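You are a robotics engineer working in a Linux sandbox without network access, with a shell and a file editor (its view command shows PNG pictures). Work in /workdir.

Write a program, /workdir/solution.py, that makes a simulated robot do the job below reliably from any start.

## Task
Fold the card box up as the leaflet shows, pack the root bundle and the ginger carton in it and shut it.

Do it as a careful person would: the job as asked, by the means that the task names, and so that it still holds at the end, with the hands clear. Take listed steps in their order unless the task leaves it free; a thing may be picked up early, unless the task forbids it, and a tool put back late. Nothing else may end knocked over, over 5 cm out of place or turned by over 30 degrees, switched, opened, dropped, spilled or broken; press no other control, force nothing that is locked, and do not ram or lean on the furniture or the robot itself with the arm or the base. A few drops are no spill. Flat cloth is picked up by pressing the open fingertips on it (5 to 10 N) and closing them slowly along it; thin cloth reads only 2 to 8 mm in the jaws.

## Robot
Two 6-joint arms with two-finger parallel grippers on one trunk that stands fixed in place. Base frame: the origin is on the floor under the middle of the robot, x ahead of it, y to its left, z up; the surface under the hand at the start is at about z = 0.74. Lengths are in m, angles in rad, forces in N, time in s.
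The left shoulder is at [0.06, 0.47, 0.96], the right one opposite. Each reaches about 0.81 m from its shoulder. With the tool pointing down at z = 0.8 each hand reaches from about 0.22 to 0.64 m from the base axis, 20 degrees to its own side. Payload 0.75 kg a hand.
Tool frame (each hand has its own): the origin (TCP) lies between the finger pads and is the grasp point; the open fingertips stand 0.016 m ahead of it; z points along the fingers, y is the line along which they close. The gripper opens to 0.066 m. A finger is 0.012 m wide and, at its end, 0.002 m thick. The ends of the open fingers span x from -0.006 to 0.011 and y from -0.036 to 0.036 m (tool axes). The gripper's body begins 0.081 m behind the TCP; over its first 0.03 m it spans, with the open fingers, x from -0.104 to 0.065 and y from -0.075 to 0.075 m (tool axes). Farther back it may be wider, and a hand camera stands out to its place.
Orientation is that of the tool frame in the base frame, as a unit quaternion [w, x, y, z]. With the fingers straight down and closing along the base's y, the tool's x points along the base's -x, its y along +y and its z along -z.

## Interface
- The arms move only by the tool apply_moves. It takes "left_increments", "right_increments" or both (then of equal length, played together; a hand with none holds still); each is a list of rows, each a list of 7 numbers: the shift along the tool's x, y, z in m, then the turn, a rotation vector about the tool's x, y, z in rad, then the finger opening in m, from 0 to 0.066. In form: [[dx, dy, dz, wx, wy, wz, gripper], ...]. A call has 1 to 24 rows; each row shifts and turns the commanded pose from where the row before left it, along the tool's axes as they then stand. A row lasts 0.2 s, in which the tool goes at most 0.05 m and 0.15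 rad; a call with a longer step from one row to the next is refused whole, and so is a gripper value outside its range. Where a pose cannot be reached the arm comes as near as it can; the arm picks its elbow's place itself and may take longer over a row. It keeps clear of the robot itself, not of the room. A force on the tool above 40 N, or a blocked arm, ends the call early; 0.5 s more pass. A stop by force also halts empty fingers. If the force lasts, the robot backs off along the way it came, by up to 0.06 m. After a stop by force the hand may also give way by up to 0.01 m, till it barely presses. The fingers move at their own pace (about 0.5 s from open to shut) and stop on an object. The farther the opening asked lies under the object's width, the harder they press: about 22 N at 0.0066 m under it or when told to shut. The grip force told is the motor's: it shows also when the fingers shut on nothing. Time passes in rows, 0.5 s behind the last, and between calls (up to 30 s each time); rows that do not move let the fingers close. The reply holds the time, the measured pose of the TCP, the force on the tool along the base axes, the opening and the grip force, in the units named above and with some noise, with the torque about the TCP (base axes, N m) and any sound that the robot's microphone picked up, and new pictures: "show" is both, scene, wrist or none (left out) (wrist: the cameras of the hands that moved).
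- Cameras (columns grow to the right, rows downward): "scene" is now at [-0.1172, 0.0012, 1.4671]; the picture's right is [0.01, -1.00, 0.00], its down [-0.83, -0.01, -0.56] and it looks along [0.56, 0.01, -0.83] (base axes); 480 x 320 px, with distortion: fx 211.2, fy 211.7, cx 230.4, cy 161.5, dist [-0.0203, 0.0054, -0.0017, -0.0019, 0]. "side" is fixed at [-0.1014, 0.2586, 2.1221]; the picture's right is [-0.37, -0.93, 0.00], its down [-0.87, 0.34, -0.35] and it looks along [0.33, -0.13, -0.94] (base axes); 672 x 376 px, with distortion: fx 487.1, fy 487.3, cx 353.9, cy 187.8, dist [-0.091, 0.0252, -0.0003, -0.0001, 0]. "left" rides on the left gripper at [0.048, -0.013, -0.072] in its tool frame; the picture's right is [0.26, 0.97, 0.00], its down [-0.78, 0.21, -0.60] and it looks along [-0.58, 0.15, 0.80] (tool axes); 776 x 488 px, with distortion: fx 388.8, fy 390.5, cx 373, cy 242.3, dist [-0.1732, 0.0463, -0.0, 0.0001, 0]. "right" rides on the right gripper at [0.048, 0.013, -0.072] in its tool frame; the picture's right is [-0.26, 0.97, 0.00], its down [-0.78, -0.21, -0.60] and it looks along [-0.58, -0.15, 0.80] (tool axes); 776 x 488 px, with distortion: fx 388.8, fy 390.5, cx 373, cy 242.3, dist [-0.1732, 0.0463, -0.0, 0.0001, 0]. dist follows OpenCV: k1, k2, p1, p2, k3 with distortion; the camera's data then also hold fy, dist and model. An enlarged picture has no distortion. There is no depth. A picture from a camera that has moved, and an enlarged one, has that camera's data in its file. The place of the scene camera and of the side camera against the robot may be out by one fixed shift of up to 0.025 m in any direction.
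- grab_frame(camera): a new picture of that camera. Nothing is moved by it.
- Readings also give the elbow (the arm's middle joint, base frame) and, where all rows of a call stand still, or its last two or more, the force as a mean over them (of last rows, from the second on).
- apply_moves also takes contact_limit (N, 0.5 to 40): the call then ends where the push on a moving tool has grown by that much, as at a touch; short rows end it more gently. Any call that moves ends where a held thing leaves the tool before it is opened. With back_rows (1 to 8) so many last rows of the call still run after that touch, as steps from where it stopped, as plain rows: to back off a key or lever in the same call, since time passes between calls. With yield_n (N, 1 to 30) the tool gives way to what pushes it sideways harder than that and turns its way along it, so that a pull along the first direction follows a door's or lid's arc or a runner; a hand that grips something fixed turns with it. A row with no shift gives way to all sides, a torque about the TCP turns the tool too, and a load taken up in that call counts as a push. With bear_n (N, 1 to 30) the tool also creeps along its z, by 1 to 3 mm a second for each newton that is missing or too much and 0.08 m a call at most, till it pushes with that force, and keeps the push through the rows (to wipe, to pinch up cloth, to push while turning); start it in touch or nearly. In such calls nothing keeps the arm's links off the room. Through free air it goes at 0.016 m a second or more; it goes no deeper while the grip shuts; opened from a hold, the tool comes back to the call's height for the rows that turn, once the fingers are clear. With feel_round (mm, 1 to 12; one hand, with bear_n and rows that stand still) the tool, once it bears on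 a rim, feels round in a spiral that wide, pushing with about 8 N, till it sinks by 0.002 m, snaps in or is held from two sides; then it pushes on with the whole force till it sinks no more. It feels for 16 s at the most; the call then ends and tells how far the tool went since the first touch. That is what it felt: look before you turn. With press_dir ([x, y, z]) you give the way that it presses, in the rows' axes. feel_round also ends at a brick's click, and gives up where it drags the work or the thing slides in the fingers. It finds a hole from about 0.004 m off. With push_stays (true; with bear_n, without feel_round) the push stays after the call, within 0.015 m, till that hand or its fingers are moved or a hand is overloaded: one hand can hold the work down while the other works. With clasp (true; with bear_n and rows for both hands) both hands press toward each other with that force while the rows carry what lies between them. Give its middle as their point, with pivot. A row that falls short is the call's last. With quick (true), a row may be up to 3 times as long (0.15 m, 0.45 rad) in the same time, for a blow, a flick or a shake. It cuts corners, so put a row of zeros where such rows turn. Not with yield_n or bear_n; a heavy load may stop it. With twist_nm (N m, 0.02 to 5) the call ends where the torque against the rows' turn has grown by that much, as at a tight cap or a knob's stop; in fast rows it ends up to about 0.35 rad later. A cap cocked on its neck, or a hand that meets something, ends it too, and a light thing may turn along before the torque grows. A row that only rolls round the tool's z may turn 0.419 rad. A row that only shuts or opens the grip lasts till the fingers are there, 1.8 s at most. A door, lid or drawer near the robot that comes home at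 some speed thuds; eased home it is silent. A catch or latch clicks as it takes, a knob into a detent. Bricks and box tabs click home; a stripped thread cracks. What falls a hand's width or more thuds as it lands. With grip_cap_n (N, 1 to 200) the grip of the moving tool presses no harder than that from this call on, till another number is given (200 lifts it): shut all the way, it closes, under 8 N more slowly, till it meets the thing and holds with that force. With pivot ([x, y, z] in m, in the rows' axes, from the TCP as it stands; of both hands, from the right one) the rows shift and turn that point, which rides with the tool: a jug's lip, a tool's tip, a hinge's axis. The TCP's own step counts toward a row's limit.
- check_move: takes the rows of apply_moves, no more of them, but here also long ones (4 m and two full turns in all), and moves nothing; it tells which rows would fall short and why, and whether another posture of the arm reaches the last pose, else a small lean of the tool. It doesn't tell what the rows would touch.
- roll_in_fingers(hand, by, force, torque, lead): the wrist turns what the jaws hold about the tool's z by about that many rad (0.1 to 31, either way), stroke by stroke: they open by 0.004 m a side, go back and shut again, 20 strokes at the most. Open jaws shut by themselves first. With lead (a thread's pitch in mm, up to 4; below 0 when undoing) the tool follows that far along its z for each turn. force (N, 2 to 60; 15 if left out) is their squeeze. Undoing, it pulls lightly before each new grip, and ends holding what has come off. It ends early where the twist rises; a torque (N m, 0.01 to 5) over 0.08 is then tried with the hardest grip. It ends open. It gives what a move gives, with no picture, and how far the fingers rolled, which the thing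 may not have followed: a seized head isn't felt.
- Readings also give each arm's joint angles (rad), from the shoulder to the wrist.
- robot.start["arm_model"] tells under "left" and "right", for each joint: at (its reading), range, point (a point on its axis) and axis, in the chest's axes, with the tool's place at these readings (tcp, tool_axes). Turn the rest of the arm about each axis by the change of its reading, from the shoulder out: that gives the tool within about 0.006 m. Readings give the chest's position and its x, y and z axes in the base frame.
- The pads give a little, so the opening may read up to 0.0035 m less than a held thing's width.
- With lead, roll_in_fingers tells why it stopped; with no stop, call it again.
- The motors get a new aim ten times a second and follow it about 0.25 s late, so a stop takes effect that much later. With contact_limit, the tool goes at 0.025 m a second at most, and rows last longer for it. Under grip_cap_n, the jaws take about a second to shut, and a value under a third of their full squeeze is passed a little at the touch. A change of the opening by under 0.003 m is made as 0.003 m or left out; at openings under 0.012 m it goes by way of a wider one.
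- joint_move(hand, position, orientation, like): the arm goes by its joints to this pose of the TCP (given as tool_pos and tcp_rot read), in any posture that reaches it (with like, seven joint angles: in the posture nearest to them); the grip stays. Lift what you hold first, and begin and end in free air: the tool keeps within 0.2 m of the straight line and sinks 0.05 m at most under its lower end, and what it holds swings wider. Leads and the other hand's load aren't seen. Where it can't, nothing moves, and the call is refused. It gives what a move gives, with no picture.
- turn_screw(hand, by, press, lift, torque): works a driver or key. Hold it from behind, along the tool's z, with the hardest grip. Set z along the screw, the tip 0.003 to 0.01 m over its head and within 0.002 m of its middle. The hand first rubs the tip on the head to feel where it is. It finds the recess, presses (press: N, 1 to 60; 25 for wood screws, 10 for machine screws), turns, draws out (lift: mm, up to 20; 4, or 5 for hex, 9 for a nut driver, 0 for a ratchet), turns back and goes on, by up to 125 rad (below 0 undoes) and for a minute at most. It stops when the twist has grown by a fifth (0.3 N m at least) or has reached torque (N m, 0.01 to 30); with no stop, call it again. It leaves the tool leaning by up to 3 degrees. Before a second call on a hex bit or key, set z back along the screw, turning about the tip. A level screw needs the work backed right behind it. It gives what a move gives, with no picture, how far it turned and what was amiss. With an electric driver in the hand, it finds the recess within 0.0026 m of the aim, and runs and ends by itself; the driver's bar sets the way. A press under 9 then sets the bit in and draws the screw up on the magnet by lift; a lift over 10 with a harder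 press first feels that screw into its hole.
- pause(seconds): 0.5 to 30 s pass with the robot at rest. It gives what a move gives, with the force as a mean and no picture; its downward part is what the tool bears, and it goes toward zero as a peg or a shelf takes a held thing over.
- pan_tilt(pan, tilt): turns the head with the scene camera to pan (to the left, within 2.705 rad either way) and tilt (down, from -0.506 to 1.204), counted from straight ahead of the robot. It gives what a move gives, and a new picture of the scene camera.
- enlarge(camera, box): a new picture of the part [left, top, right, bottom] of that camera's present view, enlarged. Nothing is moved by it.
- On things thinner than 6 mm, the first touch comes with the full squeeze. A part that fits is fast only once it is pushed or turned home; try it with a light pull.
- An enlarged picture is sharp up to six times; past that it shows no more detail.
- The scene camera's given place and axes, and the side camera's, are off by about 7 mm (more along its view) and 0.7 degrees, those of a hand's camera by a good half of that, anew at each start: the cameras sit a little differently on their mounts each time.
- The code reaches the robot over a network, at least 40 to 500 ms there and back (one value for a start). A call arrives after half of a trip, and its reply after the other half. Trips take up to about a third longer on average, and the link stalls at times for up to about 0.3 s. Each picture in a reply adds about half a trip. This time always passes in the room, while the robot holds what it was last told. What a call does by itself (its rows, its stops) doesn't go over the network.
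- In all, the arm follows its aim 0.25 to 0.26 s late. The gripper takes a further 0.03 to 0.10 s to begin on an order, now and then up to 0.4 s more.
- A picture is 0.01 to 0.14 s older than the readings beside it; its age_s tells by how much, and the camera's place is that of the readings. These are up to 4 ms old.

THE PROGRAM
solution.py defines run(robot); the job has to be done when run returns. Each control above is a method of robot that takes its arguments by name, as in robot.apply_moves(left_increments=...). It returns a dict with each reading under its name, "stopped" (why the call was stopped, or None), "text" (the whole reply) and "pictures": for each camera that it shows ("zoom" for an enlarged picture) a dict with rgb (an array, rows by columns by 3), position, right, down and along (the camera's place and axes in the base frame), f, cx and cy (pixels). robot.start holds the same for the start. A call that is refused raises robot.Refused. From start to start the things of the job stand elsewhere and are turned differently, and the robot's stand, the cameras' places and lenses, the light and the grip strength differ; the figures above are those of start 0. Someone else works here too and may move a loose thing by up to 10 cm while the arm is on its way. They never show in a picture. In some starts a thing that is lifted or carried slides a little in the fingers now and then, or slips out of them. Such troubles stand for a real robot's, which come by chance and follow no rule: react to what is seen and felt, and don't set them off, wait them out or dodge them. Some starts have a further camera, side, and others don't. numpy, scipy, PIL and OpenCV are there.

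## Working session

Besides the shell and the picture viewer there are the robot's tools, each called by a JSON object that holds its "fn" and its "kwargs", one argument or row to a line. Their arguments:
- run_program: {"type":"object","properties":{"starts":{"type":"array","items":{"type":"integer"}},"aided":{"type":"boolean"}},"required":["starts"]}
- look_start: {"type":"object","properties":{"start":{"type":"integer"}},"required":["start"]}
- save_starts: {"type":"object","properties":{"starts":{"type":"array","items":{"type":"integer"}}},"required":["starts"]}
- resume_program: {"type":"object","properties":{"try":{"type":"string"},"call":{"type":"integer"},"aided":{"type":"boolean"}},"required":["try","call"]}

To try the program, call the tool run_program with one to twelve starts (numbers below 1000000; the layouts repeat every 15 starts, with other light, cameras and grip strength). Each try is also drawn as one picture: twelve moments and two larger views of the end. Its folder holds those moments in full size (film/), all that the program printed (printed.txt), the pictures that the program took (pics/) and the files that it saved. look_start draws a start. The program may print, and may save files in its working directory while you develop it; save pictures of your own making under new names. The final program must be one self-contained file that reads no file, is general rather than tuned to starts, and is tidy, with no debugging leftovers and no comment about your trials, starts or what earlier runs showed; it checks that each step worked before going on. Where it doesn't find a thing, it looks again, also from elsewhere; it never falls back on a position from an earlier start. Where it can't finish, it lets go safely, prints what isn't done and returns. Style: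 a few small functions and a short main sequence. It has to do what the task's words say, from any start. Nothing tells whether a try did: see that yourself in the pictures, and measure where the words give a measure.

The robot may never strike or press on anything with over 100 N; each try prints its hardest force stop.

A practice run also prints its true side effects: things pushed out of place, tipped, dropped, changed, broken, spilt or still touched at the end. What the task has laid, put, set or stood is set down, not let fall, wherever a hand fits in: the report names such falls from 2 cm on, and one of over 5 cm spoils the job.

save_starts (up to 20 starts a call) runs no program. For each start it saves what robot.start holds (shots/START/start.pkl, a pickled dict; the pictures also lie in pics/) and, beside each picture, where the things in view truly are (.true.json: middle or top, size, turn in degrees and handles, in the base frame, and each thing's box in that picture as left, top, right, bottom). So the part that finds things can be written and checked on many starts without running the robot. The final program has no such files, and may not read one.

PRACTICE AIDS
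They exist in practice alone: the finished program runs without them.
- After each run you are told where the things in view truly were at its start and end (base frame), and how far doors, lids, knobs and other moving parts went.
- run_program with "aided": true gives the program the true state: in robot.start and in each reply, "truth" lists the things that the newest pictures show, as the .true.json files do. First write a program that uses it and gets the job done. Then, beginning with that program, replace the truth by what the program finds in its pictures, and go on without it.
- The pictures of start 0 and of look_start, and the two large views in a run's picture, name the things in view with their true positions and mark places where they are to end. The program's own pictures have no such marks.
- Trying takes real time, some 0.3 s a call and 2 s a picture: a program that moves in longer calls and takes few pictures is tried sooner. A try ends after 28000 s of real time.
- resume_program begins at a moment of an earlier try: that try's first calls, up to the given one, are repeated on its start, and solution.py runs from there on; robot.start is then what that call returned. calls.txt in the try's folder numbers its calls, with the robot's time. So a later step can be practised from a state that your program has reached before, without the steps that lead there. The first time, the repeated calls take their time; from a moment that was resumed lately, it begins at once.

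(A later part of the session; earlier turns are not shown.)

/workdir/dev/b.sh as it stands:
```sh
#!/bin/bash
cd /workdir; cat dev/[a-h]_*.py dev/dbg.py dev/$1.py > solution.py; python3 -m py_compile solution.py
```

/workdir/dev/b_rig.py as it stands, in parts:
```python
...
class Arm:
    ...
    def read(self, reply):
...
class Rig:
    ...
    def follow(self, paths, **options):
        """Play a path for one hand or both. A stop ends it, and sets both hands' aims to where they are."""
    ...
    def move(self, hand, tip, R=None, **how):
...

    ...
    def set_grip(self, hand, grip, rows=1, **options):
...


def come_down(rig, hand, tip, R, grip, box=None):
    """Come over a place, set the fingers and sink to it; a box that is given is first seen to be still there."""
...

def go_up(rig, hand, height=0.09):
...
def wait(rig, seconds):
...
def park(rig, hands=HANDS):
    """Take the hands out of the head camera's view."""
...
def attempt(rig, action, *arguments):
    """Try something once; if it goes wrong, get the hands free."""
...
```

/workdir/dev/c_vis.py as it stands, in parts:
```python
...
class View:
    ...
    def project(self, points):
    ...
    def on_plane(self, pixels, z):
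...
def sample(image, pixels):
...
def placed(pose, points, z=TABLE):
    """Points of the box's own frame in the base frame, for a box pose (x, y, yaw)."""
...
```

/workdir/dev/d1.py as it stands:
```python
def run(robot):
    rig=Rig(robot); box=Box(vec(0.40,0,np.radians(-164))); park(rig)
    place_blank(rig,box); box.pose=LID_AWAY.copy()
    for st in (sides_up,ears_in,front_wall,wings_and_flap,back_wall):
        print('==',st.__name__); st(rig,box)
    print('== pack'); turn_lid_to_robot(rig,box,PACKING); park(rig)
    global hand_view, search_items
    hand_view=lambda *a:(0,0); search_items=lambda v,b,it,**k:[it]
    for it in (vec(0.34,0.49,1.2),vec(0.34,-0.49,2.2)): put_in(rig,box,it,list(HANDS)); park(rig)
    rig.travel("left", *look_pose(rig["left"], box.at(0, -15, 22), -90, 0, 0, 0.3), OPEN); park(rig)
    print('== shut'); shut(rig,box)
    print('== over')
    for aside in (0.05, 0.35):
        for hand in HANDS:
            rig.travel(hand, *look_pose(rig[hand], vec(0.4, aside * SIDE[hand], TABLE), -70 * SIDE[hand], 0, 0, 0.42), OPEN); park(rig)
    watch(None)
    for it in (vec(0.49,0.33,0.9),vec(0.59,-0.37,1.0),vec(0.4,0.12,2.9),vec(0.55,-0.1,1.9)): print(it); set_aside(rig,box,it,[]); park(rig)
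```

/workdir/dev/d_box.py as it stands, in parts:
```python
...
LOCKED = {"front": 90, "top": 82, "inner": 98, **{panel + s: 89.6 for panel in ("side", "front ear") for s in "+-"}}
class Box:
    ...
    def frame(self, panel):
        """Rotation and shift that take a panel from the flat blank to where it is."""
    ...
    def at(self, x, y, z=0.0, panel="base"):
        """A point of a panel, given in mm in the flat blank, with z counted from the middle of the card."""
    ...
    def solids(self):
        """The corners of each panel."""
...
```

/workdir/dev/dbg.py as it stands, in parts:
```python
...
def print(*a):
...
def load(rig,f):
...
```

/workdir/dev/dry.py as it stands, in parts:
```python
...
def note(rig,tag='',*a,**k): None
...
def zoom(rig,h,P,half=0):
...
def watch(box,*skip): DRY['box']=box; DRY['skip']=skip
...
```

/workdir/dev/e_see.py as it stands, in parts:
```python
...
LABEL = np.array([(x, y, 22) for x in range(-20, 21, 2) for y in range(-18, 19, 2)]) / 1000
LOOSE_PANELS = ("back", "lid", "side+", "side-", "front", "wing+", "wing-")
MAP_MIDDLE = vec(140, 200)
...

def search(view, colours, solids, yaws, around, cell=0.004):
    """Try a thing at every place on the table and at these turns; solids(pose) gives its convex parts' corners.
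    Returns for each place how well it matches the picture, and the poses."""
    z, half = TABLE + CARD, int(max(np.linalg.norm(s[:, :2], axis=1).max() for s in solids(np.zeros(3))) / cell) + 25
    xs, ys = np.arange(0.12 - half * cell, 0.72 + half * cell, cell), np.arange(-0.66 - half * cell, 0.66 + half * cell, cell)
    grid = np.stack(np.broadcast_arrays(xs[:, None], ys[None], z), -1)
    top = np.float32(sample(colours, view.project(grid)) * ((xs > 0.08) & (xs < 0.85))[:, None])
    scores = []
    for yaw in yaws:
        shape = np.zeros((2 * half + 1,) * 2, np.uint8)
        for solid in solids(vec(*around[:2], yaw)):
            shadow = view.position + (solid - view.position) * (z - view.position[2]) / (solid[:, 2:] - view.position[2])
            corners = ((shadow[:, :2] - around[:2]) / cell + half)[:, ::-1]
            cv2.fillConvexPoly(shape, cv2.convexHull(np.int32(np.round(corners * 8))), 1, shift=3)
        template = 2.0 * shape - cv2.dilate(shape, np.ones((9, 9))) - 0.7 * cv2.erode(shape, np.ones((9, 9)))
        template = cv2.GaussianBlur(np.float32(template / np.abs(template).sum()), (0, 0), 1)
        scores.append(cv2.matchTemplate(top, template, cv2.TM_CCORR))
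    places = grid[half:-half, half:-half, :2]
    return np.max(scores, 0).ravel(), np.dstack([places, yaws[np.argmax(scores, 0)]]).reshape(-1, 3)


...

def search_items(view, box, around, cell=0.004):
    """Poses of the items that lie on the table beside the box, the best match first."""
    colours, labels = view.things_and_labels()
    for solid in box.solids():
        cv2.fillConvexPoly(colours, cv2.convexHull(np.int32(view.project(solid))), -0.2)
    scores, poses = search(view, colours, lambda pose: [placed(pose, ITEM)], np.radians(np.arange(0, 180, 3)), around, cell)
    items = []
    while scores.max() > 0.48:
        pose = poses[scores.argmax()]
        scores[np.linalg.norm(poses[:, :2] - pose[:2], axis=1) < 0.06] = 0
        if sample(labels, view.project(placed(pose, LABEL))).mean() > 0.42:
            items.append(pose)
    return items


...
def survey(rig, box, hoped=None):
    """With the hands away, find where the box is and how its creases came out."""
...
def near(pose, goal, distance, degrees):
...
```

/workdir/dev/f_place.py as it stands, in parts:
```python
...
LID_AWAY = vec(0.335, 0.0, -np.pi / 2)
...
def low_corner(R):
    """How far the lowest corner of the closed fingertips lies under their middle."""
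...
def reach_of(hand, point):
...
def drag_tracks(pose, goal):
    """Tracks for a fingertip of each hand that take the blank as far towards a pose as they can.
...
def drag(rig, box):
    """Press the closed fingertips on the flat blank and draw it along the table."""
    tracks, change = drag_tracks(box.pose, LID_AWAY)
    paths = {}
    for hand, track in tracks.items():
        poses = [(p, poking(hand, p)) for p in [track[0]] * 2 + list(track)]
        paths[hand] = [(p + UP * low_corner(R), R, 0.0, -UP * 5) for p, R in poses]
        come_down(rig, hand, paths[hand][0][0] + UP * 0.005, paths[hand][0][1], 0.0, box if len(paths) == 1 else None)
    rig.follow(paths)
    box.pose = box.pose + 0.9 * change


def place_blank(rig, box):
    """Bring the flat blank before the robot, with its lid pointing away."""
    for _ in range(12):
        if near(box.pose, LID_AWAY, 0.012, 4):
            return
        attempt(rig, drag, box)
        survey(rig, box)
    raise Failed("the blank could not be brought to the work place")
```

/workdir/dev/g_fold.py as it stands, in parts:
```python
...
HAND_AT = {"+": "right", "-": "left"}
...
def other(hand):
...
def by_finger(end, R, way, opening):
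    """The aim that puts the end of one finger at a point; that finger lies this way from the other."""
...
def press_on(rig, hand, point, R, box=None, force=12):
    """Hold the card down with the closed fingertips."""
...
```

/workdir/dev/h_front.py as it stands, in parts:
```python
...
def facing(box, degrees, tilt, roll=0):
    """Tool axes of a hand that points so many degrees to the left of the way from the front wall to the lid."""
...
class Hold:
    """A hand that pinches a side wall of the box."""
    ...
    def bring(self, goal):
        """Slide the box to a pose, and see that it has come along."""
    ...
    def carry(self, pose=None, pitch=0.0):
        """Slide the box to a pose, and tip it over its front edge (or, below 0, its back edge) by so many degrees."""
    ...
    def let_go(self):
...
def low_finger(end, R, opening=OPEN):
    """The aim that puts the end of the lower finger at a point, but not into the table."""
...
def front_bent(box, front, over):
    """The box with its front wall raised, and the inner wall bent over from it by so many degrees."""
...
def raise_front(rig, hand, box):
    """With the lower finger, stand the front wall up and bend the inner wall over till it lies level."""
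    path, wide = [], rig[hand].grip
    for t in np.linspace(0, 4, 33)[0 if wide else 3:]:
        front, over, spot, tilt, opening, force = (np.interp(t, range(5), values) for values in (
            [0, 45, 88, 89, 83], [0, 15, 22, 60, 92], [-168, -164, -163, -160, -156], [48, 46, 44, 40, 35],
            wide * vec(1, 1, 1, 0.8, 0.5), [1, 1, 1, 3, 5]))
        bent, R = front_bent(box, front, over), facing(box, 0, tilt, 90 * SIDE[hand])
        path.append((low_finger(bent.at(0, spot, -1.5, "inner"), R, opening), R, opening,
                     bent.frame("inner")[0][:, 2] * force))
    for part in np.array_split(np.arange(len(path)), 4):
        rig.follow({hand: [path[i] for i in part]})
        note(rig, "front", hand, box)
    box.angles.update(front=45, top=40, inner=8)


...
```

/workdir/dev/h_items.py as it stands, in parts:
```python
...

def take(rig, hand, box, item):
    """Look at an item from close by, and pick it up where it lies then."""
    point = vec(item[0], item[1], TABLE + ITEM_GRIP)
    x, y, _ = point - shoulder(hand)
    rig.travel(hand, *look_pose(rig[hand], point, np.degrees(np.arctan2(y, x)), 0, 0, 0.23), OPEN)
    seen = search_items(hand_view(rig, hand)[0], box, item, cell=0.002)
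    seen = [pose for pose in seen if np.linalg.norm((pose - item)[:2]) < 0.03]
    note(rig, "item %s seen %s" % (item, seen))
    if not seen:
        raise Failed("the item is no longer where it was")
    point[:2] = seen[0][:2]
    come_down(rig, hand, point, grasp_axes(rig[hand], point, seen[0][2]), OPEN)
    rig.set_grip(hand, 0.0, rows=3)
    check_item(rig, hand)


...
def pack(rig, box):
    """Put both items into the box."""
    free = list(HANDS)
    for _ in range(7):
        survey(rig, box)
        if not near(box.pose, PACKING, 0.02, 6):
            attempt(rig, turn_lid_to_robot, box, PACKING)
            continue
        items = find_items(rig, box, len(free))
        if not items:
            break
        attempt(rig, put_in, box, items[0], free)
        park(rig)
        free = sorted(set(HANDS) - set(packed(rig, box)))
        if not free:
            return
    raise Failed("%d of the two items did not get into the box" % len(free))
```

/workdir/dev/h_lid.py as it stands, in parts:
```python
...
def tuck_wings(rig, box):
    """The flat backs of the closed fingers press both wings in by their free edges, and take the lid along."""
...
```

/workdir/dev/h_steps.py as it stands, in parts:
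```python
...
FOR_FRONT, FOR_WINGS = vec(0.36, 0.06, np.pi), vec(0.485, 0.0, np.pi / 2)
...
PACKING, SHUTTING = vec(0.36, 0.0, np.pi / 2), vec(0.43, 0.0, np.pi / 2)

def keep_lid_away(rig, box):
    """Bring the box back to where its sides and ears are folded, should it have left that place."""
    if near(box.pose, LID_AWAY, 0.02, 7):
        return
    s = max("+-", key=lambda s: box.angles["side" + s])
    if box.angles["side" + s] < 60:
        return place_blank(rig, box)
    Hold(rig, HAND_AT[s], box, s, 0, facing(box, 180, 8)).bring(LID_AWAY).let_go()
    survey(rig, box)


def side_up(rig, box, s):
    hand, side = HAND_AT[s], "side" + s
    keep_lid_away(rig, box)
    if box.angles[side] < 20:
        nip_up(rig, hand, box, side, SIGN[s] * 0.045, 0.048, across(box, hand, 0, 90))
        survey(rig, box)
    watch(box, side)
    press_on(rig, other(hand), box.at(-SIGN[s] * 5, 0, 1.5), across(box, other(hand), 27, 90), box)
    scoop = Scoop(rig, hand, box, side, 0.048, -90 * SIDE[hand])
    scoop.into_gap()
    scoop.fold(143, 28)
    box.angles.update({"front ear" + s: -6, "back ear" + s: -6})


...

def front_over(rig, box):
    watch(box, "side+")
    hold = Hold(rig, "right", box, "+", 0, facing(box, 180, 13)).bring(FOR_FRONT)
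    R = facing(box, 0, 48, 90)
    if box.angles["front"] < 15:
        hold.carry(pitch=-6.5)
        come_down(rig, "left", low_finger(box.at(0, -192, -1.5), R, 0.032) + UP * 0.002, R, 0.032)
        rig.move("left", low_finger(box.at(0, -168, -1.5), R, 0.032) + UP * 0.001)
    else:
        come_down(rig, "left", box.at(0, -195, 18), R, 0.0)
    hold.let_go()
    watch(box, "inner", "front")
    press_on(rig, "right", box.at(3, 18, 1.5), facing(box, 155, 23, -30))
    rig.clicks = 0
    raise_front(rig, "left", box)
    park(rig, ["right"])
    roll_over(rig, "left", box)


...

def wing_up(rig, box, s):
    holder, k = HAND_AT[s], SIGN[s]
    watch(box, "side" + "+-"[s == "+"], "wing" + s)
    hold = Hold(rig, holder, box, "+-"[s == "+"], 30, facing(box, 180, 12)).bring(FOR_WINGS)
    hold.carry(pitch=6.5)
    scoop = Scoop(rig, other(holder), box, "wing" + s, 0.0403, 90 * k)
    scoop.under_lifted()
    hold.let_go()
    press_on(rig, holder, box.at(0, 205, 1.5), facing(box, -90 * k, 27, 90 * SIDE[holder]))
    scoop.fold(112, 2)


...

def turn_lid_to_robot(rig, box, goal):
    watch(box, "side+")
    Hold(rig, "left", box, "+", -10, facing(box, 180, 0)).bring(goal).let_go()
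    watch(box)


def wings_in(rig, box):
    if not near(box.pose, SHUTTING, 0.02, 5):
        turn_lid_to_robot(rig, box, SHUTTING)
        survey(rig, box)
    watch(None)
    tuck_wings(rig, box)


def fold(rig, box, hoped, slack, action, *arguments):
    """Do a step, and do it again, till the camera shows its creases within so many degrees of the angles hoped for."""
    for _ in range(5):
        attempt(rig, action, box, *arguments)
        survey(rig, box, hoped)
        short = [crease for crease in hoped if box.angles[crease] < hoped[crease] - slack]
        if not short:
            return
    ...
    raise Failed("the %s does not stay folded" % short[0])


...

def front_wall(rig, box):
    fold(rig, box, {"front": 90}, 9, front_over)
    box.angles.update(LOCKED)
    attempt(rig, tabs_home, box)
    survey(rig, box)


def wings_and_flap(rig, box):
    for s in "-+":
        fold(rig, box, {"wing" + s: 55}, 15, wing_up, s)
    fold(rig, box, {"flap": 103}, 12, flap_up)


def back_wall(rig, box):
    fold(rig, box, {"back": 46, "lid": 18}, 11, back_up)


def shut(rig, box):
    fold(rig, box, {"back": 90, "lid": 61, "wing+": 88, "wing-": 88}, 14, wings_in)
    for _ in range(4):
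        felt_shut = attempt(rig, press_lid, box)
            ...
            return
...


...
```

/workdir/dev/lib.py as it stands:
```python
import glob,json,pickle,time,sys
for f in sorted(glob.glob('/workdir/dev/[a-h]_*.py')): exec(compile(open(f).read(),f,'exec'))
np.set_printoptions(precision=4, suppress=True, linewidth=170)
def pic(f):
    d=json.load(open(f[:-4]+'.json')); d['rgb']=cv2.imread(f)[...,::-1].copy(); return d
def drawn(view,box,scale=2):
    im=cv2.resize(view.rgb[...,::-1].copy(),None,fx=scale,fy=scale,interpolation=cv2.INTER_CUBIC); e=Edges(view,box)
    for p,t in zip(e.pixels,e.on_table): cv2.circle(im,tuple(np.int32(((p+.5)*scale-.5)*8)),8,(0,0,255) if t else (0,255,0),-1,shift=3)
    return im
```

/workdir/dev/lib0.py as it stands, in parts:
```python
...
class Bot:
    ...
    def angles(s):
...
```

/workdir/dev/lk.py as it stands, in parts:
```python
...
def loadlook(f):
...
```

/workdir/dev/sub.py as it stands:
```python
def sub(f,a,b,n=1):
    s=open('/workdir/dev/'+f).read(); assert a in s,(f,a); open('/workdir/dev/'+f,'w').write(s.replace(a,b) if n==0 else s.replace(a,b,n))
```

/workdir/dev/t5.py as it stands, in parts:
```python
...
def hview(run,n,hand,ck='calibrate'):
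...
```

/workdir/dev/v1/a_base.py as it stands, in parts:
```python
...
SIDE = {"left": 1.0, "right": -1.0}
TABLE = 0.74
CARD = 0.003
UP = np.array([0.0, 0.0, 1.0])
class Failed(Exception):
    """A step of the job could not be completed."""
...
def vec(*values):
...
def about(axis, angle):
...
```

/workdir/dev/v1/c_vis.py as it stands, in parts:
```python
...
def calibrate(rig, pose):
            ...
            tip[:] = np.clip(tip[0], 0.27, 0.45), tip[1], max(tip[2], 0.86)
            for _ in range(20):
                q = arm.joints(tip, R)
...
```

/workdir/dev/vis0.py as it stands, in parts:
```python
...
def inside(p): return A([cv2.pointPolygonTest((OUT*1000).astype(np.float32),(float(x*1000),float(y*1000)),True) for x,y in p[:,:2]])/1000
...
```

View /tmp/a.png

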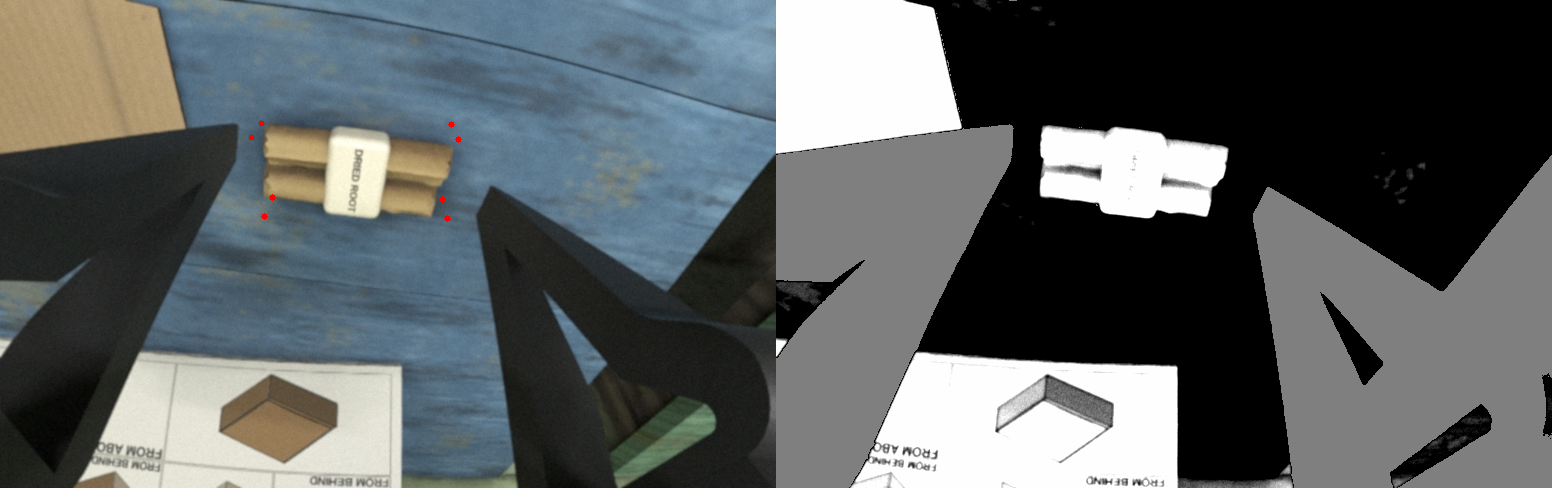

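```bash
cd /workdir/dev; python3 - <<'E'
from sub import sub
sub('e_see.py','''def search(view, colours, solids, yaws, around, cell=0.004):''','''def search(view, colours, solids, yaws, around):''')
sub('e_see.py','''    z, half = TABLE + CARD, int(max(np.linalg.norm(s[:, :2], axis=1).max() for s in solids(np.zeros(3))) / cell) + 25
''','''    z, cell = TABLE + CARD, 0.004
    half = int(max(np.linalg.norm(s[:, :2], axis=1).max() for s in solids(np.zeros(3))) / cell) + 25
''')
sub('e_see.py','''def search_items(view, box, around, cell=0.004):''','''def centred(view, colours, pose):
    """An item's pose, made exact by the middle and the long axis of its patch in the picture."""
    for _ in range(3):
        points = placed(pose, AROUND_ITEM)
        patch = points[sample(colours, view.project(points)) > 0, :2]
        x, y = np.linalg.eigh(np.cov(patch.T))[1][:, 1]
        pose = vec(*patch.mean(0), np.arctan2(y, x))
    return pose


def search_items(view, box, around):''')
sub('e_see.py','''np.radians(np.arange(0, 180, 3)), around, cell)''','''np.radians(np.arange(0, 180, 4)), around)''')
sub('e_see.py','''    while scores.max() > 0.48:
        pose = poses[scores.argmax()]
        scores[np.linalg.norm(poses[:, :2] - pose[:2], axis=1) < 0.06] = 0
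        if sample(labels, view.project(placed(pose, LABEL))).mean() > 0.42:
            items.append(pose)''','''    while scores.max() > 0.45:
        pose = poses[scores.argmax()]
        scores[np.linalg.norm(poses[:, :2] - pose[:2], axis=1) < 0.06] = 0
        if sample(labels, view.project(placed(pose, LABEL))).mean() > 0.42:
            items.append(centred(view, colours, pose))''')
sub('e_see.py','''LOOSE_PANELS =''','''AROUND_ITEM = np.array([(x, y, 11) for x in range(-66, 67, 2) for y in range(-36, 37, 2)]) / 1000
LOOSE_PANELS =''')
sub('h_items.py',''', box, item, cell=0.002)''',''', box, item)''')
E
cat > t6.py <<'E'
exec(open('/workdir/dev/t5.py').read().split("if __name__")[0])
import re,os
for run in sorted(glob.glob('/workdir/runs/04[78]*')):
    name=run.split('/')[-1]; s=int(name.split('start')[1])%15
    T=[t for t in json.load(open('/workdir/shots/%d/pics/000_scene.true.json'%s))['things'] if t['name'] in('root bundle','ginger carton')]
    fs=sorted(glob.glob(run+'/pics/*left.png')+glob.glob(run+'/pics/*right.png')); z=[int(f[-12:-9]) for f in sorted(glob.glob(run+'/pics/*zoom.png'))]
    k=0
    for f in fs:
        n=int(os.path.basename(f)[:3]); h=f.split('_')[-1][:-4]
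        if n<z[1]: continue
        v,box=hview(name,n,h); tgt=v.on_plane([[373,184]],TABLE+.01)[0]
        for it in search_items(v,box,tgt):
            t=min(T,key=lambda t:np.linalg.norm(it[:2]-t['centre'][:2])); e=(it[:2]-t['centre'][:2])*1000
            if np.linalg.norm(e)<30: print(name,n,h,t['name'][:4],e.round(1),round((np.degrees(it[2])-t['yaw']+90)%180-90,1))
            else: print(name,n,h,'other',it.round(3))
        k+=1
        if k>=3: break
E
python3 t6.py; grep OFF ../runs/048*/log.txt
```

```text
047_start3 55 left root [ 0.6 -0.8] 0.7
047_start3 71 right ging [5.3 1.1] 0.8
047_start3 85 right other [ 0.619 -0.209  3.11 ]
047_start8 49 right ging [-2.8 -0.8] -0.6
047_start8 66 left root [ 0.6 -0.4] 1.5
047_start8 470 left other [0.337 0.491 2.882]
048_start0 55 left root [ 0.8 -3.8] 1.1
048_start0 74 right ging [-3.3 -2.5] -0.8
048_start0 409 right other [ 0.346 -0.49  -3.035]
048_start1 55 right ging [-1.3 -0.5] -0.6
048_start1 71 left root [-4.9 -0.6] 1.1
048_start10 53 right ging [3.8 3.2] 1.1
048_start10 69 left root [0.  1.6] 1.0
048_start10 444 right other [ 0.343 -0.49  -2.384]
048_start2 55 left root [-4.2  1.9] 2.3
048_start2 63 left root [-4.4  2. ] 2.6
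048_start2 71 left root [-4.1  1.8] 1.9
048_start4 51 right ging [10.   5.6] -0.1
048_start4 67 left root [-4.1  7.5] 2.0
048_start5 55 right ging [-0.6 -2. ] -0.2
048_start5 430 right other [ 0.343 -0.491 -3.016]
../runs/048_start0/log.txt:OFF [-3.5736 -2.267   0.    ] -0.6642188156092255
../runs/048_start1/log.txt:OFF [-4.4384 -0.6043  0.    ] -0.17692976107213934
../runs/048_start10/log.txt:OFF [0.0136 1.1839 0.    ] 0.6155242396304684
../runs/048_start2/log.txt:OFF [-1.5941  2.6955  0.    ] 0.8060316273537814
../runs/048_start4/log.txt:OFF [2.2367 5.9039 0.    ] 0.6658387115353377
../runs/048_start5/log.txt:OFF [-1.3121 -3.262   0.    ] -0.017074810687263766
```

```bash
cd /workdir; cat > dev/t7.py <<'E'
exec(open('/workdir/dev/lk.py').read().split("if __name__")[0])
import re
for run in sorted(glob.glob('/workdir/runs/'+sys.argv[1])):
    log=open(run+'/log.txt').read(); g=lambda n:(re.findall(r'CHECKPOINT %s call (\d+)'%n,log) or [999])[0]
    a,b=int(g('clear_table')),int(g('place_blank')); print(run[-12:],a,b); prev=None
    for f in sorted(glob.glob(run+'/look*.pk')):
        n=int(f[-6:-3])
        if a<n<=b:
            d=loadlook(f)
            if d['who']=='confirm': prev=d
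            elif prev:
                tr,ch=drag_tracks(prev['pose'],LID_AWAY); p0,p1=prev['true'].pose,d['true'].pose; s=''
                for h,t in tr.items():
                    loc=about(2,-prev['pose'][2])@(t[0]-vec(*prev['pose'][:2],TABLE)); got=(placed(p1,loc)-placed(p0,loc))[:2]; want=(t[-1]-t[0])[:2]
                    s+=' %s%s want %s got %s'%(h[0],np.int32(np.round(loc[:2]*1000)),np.int32(want*1000),np.int32(got*1000))
                print(' ',n,np.r_[p1[:2],np.degrees(p1[2])].round(3),s)
E
python3 dev/t7.py '048*'
```

```text
s/048_start0 71 90
  81 [  0.34   -0.022 -74.   ]  l[-100  100] want [127   5] got [98  9] r[105 -45] want [-113   43] got [-73   7]
  90 [  0.334  -0.003 -86.   ]  l[-100  100] want [23  0] got [18  2] r[105 -45] want [-37  32] got [-29  24]
s/048_start1 69 97
  78 [  0.352  -0.116 -43.   ]  l[-95 210] want [124  55] got [111  46] r[ 100 -105] want [-81  64] got [-49  42]
  88 [  0.338  -0.031 -69.   ]  l[-100  100] want [90 76] got [48 72] r[105 -45] want [-112  123] got [-64  75]
  97 [  0.337  -0.006 -87.   ]  l[-100  100] want [41  0] got [36  0] r[105 -45] want [-45  41] got [-36  31]
/048_start10 67 121
  76 [   0.452    0.    -144.   ]  l[ -50 -155] want [-142  -12] got [-58  19] r[ 95 210] want [72 33] got [71 30]
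  85 [   0.425    0.013 -127.   ]  l[ -50 -155] want [-111  -35] got [-70  -8] r[ 95 210] want [34 39] got [36 36]
  94 [   0.365    0.025 -106.   ]  l[-105  -45] want [-171  -21] got [-101   14] r[100 100] want [-12  28] got [-11  28]
  103 [   0.351    0.013 -100.   ]  l[-105  -45] want [-64 -35] got [-25 -14] r[100 100] want [ 0 -1] got [-1 -4]
  112 [  0.344   0.008 -95.   ]  l[-105  -45] want [-36 -21] got [-16  -7] r[100 100] want [0 1] got [2 2]
  121 [  0.339   0.002 -92.   ]  l[-105  -45] want [-19 -12] got [-10  -8] r[100 100] want [0 0] got [ 0 -1]
s/048_start2 999 999
s/048_start4 67 999
  76 [  0.413  -0.042 160.   ]  l[  50 -155] want [-98   6] got [-9  2] r[ 40 190] want [ 75 -36] got [ 50 -24]
  85 [  0.446  -0.022 175.   ]  l[  50 -155] want [-94  -6] got [-9 16] r[-40 285] want [115  16] got [107  14]
  94 [   0.47   -0.01 -173.  ]  l[  50 -155] want [-87 -23] got [-8  0] r[ 40 285] want [89  5] got [83  4]
  103 [   0.508    0.041 -158.   ]  l[  50 -155] want [-133  -67] got [ 2 28] r[ 40 285] want [110  62] got [112  59]
  105 [   0.508    0.041 -158.   ]  l[  50 -155] want [-133  -67] got [ 2 28] r[ 40 285] want [110  62] got [112  59]
  114 [   0.501    0.049 -147.   ]  l[  50 -155] want [-125  -89] got [-28 -14] r[ 95 210] want [38  8] got [37 10]
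  123 [   0.49     0.048 -141.   ]  l[  50 -155] want [-62 -46] got [-21 -14] r[ 95 210] want [12  3] got [12  3]
  132 [   0.471    0.037 -137.   ]  l[  50 -155] want [-54 -44] got [-24 -20] r[100 100] want [ -7 -11] got [ -9 -11]
  141 [   0.438    0.028 -129.   ]  l[ -50 -155] want [-108  -52] got [-52 -20] r[100 100] want [-11  -9] got [-13  -8]
  150 [   0.398    0.025 -117.   ]  l[-100 -105] want [-134  -45] got [-69 -10] r[100 100] want [-11   2] got [-11   3]
  159 [   0.362    0.022 -105.   ]  l[-105  -45] want [-118  -36] got [-59  -3] r[100 100] want [-11   8] got [-8  9]
  168 [   0.351    0.015 -100.   ]  l[-105  -45] want [-56 -31] got [-20  -8] r[100 100] want [0 0] got [0 0]
  177 [  0.344   0.01  -96.   ]  l[-105  -45] want [-33 -21] got [-14  -7] r[100 100] want [0 0] got [0 0]
s/048_start5 56 111
  65 [  0.358   0.054 -17.   ]  l[-40 190] want [ 67 -23] got [ 49 -17] r[  50 -155] want [-62 -19] got [-19 -21]
  75 [  0.359   0.012 -54.   ]  l[-100  100] want [105 -32] got [ 89 -27] r[ 100 -105] want [-140  -40] got [-90 -54]
  84 [  0.355  -0.02  -79.   ]  l[-100  100] want [ 55 -54] got [ 52 -54] r[105 -45] want [-98  -4] got [-53 -32]
  93 [  0.35   -0.015 -81.   ]  l[-100  100] want [2 2] got [0 2] r[105 -45] want [-42  28] got [-8  5]
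  102 [  0.343  -0.008 -84.   ]  l[-100  100] want [0 1] got [-1  2] r[105 -45] want [-32  22] got [-12   8]
  111 [  0.339  -0.004 -88.   ]  l[-100  100] want [2 0] got [ 3 -2] r[105 -45] want [-18  13] got [-11   6]
```

```bash
cd /workdir/dev; mkdir -p bak; cp [a-h]_*.py bak/; python3 - <<'E'
from sub import sub
sub('f_place.py','''        paths[hand] = [(p + UP * low_corner(R), R, 0.0, -UP * 5) for p, R in poses]
''','''        stroke, outward = track[-1] - track[0], np.subtract(*reach_of(hand, track[[-1, 0]]))
        force = 5 + 5 * min((np.linalg.norm(stroke) - outward) / max(np.linalg.norm(stroke), 0.02), 1.4)
        paths[hand] = [(p + UP * low_corner(R), R, 0.0, -UP * force) for p, R in poses]
''')
sub('f_place.py','''    """Press the closed fingertips on the flat blank and draw it along the table."""''','''    """Press the closed fingertips on the flat blank and draw it along the table. One that pushes outwards digs in
    by itself; the others have to press harder."""''')
sub('f_place.py','range(12)','range(20)')
s=open('h_front.py').read()
a=s.index("    box.angles.update(front=45, top=40, inner=8)")
s=s[:a]+'''    rig.move(hand, box.at(0, -160, 66), step=0.008)
    box.angles["inner"] = 8


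def straddling(box, hand, t):
    """Stages 0 to 3 of rolling the front wall over: one finger on the inner wall, the other behind the front wall."""
    front, over, spot, tilt, gap, force = (np.interp(t, range(4), values) for values in (
        [57, 84, 86, 89], [94, 94, 130, 156], [-164, -164, -168, -173], [56, 25, 3, 0], [0, 1, 4, 1], [0, 3, 5, 2]))
    bent, R = front_bent(box, front, over), facing(box, 0, tilt, 90 * SIDE[hand])
    end, inward = bent.at(0, spot, -1.5, "inner"), bent.frame("front")[0][:, 2]
    opening = (end - bent.at(0, -100, -1.5 - gap, "front")) @ inward / abs(R[:, 1] @ inward)
    return by_finger(end, R, inward, opening), R, opening, -UP * force


def roll_over(rig, hand, box):
    """Stand the creased front wall up while the other hand holds the box, and fold the inner wall down inside."""
    tip, R, opening, _ = straddling(box, hand, 0)
    come_down(rig, hand, tip - box.frame("base")[0][:, 1] * 0.075, R, opening)
    rig.move(hand, tip, step=0.008)
    note(rig, "straddle", hand, box)
    for stage in np.arange(0, 3, 0.25):
        if stage == 1:
            park(rig, [other(hand)])
        if stage >= 2.5 and rig[hand].pose()[0][2] > straddling(box, hand, stage)[0][2] + 0.008:
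            raise Failed("the inner wall does not go down")
        with contextlib.suppress(Slipped):
            rig.follow({hand: [straddling(box, hand, stage + t) for t in np.linspace(0, 0.25, 4)[1:]]})
        note(rig, "roll %.2f" % stage, hand, box)


def seat(rig, hand):
    """Squeeze the two layers of the front wall together, and push them down till the tabs click into their slots."""
    for _ in range(6):
        rig.set_grip(hand, 0.0, rows=3)
        note(rig, "squeezed %.4f" % rig[hand].width)
        if rig[hand].width < 0.0095:
            break
        rig.set_grip(hand, rig[hand].width + 0.004)
    rig.set_grip(hand, 0.0, rows=3, grip_cap_n=7)
    tip = rig[hand].pose()[0]
    for force in (16, 21, 26):
        with contextlib.suppress(Slipped):
            rig.move(hand, tip - UP * 0.004, push=-UP * force, rows=3)
        note(rig, "seat %d" % force)
        if rig.clicks >= 2:
            break
    with contextlib.suppress(Slipped):
        rig.move(hand, rig[hand].pose()[0], rows=2)
    rig.set_grip(hand, 0.03, grip_cap_n=200)
    go_up(rig, hand)
'''
open('h_front.py','w').write(s)
s=open('h_steps.py').read()
a=s.index("def keep_lid_away"); b=s.index("def side_up")
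s=s[:a]+'''def keep_at(rig, box, goal, hand, side, along, tilt):
    """Where the box is not at its place, bring it there by a side wall."""
    if not near(box.pose, goal, 0.02, 6):
        watch(box, "side" + side)
        Hold(rig, hand, box, side, along, facing(box, 180, tilt)).bring(goal).let_go()
        survey(rig, box)


def keep_lid_away(rig, box):
    """Bring the box back to where its sides and ears are folded, should it have left that place."""
    s = max("+-", key=lambda s: box.angles["side" + s])
    if box.angles["side" + s] > 60:
        keep_at(rig, box, LID_AWAY, HAND_AT[s], s, 0, 8)
    elif not near(box.pose, LID_AWAY, 0.02, 6):
        place_blank(rig, box)


'''+s[b:]
a=s.index("def front_over"); b=s.index("def wing_up")
s=s[:a]+'''def front_up(rig, box):
    watch(box, "side+")
    hold = Hold(rig, "right", box, "+", 0, facing(box, 180, 13)).bring(FOR_FRONT)
    R = facing(box, 0, 48, 90)
    if box.angles["front"] < 15:
        hold.carry(pitch=-6.5)
        come_down(rig, "left", low_finger(box.at(0, -192, -1.5), R, 0.032) + UP * 0.002, R, 0.032)
        rig.move("left", low_finger(box.at(0, -168, -1.5), R, 0.032) + UP * 0.001)
    else:
        come_down(rig, "left", box.at(0, -195, 18), R, 0.0)
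    hold.let_go()
    watch(box, "inner", "front")
    press_on(rig, "right", box.at(3, 18, 1.5), facing(box, 155, 23, -30))
    raise_front(rig, "left", box)


def front_over(rig, box):
    keep_at(rig, box, FOR_FRONT, "right", "+", 0, 13)
    watch(box, "inner", "front", "top")
    press_on(rig, "right", box.at(3, 18, 1.5), facing(box, 155, 23, -30), box)
    roll_over(rig, "left", box)
    seat(rig, "left")


def tabs_home(rig, box):
    """Press on the top of the front wall till both tabs have clicked."""
    for x in (0, 40, -40):
        if rig.clicks < 2:
            press_on(rig, "left", box.at(x, -73, 49.5), facing(box, 0, 20, 90), box, force=10)
            wait(rig, 1)
            go_up(rig, "left")


'''+s[b:]
a=s.index("def turn_lid_to_robot"); b=s.index("def fold(")
s=s[:a]+'''def wings_in(rig, box):
    keep_at(rig, box, SHUTTING, "left", "+", -10, 0)
    watch(None)
    tuck_wings(rig, box)


'''+s[b:]
a=s.index("def front_wall"); b=s.index("def wings_and_flap")
s=s[:a]+'''def front_wall(rig, box):
    fold(rig, box, {"front": 43, "top": 48}, 18, front_up)
    rig.clicks = 0
    for _ in range(5):
        attempt(rig, front_over if box.angles["front"] < 80 else tabs_home, box)
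        if rig.clicks >= 2:
            box.angles.update(LOCKED)
        survey(rig, box, {"front": 90} if rig.clicks >= 2 else {"front": 90, "top": 82, "inner": 98})
        if box.angles["front"] < 80:
            rig.clicks = 0
        if rig.clicks >= 2:
            break
    if box.angles["front"] < 80:
        raise Failed("the front wall does not lock")
    box.angles.update(LOCKED)


'''+s[b:]
open('h_steps.py','w').write(s)
sub('h_steps.py','''def shut(rig, box):
''','''def shut(rig, box):
    survey(rig, box)
''')
sub('h_items.py','''        if not near(box.pose, PACKING, 0.02, 6):
            attempt(rig, turn_lid_to_robot, box, PACKING)
            continue
''','''        if not attempt(rig, keep_at, box, PACKING, "left", "+", -10, 0):
            continue
''')
sub('d1.py',"turn_lid_to_robot(rig,box,PACKING)","keep_at(rig,box,PACKING,'left','+',-10,0)")
E
python3 dry.py d1 2>&1 | sed -n '/== front_wall/,/== wings/p' | cut -c1-260; python3 dry.py d1 2>&1 | tail -3 | cut -c1-200
```

```text
== front_wall
   move l _follow<roll_over<front_over: lcam-inner=6
   move l _follow<move<seat: lf+1-front ear+=1 lf+1-front ear-=1 lcam-inner=3
   move l _follow<move<seat: lf+1-front ear+=1 lf+1-front ear-=1 lcam-inner=3
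   move l _follow<move<seat: lf+1-front ear+=1 lf+1-front ear-=1 lcam-inner=3
   move l _follow<move<seat: lf+1-front ear+=1 lf+1-front ear-=1 lcam-inner=3
   move l _follow<move<press_on: lf+1-front ear+=0
   move l _follow<travel<come_down: lbrk-leaf=8
   move l _follow<move<come_down: lbrk-leaf=8
   move l _follow<move<press_on: lbrk-leaf=8 lf+1-front ear-=0
   move l _follow<move<go_up: lbrk-leaf=8
   move l _follow<go_aside<attempt: lbrk-leaf=8
   move l _follow<move<press_on: lf+1-front ear+=0
   move l _follow<travel<come_down: lbrk-leaf=8
   move l _follow<move<come_down: lbrk-leaf=8
   move l _follow<move<press_on: lbrk-leaf=8 lf+1-front ear-=0
   move l _follow<move<go_up: lbrk-leaf=8
   move l _follow<go_aside<attempt: lbrk-leaf=8
   move l _follow<move<press_on: lf+1-front ear+=0
   move l _follow<travel<come_down: lbrk-leaf=8
   move l _follow<move<come_down: lbrk-leaf=8
   move l _follow<move<press_on: lbrk-leaf=8 lf+1-front ear-=0
   move l _follow<move<go_up: lbrk-leaf=8
   move l _follow<go_aside<attempt: lbrk-leaf=8
   move l _follow<move<press_on: lf+1-front ear+=0
   move l _follow<travel<come_down: lbrk-leaf=8
   move l _follow<move<come_down: lbrk-leaf=8
   move l _follow<move<press_on: lbrk-leaf=8 lf+1-front ear-=0
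   move l _follow<move<go_up: lbrk-leaf=8
   move l _follow<go_aside<attempt: lbrk-leaf=8
== wings_and_flap
   move r _follow<move<carry_item: rq5sing=4
   move r _follow<move<carry_item: rq5sing=1
   move r _follow<move<go_up: rq5sing=4
```

```bash
cd /workdir; dev/b.sh e0
```

```text
(no output)
```

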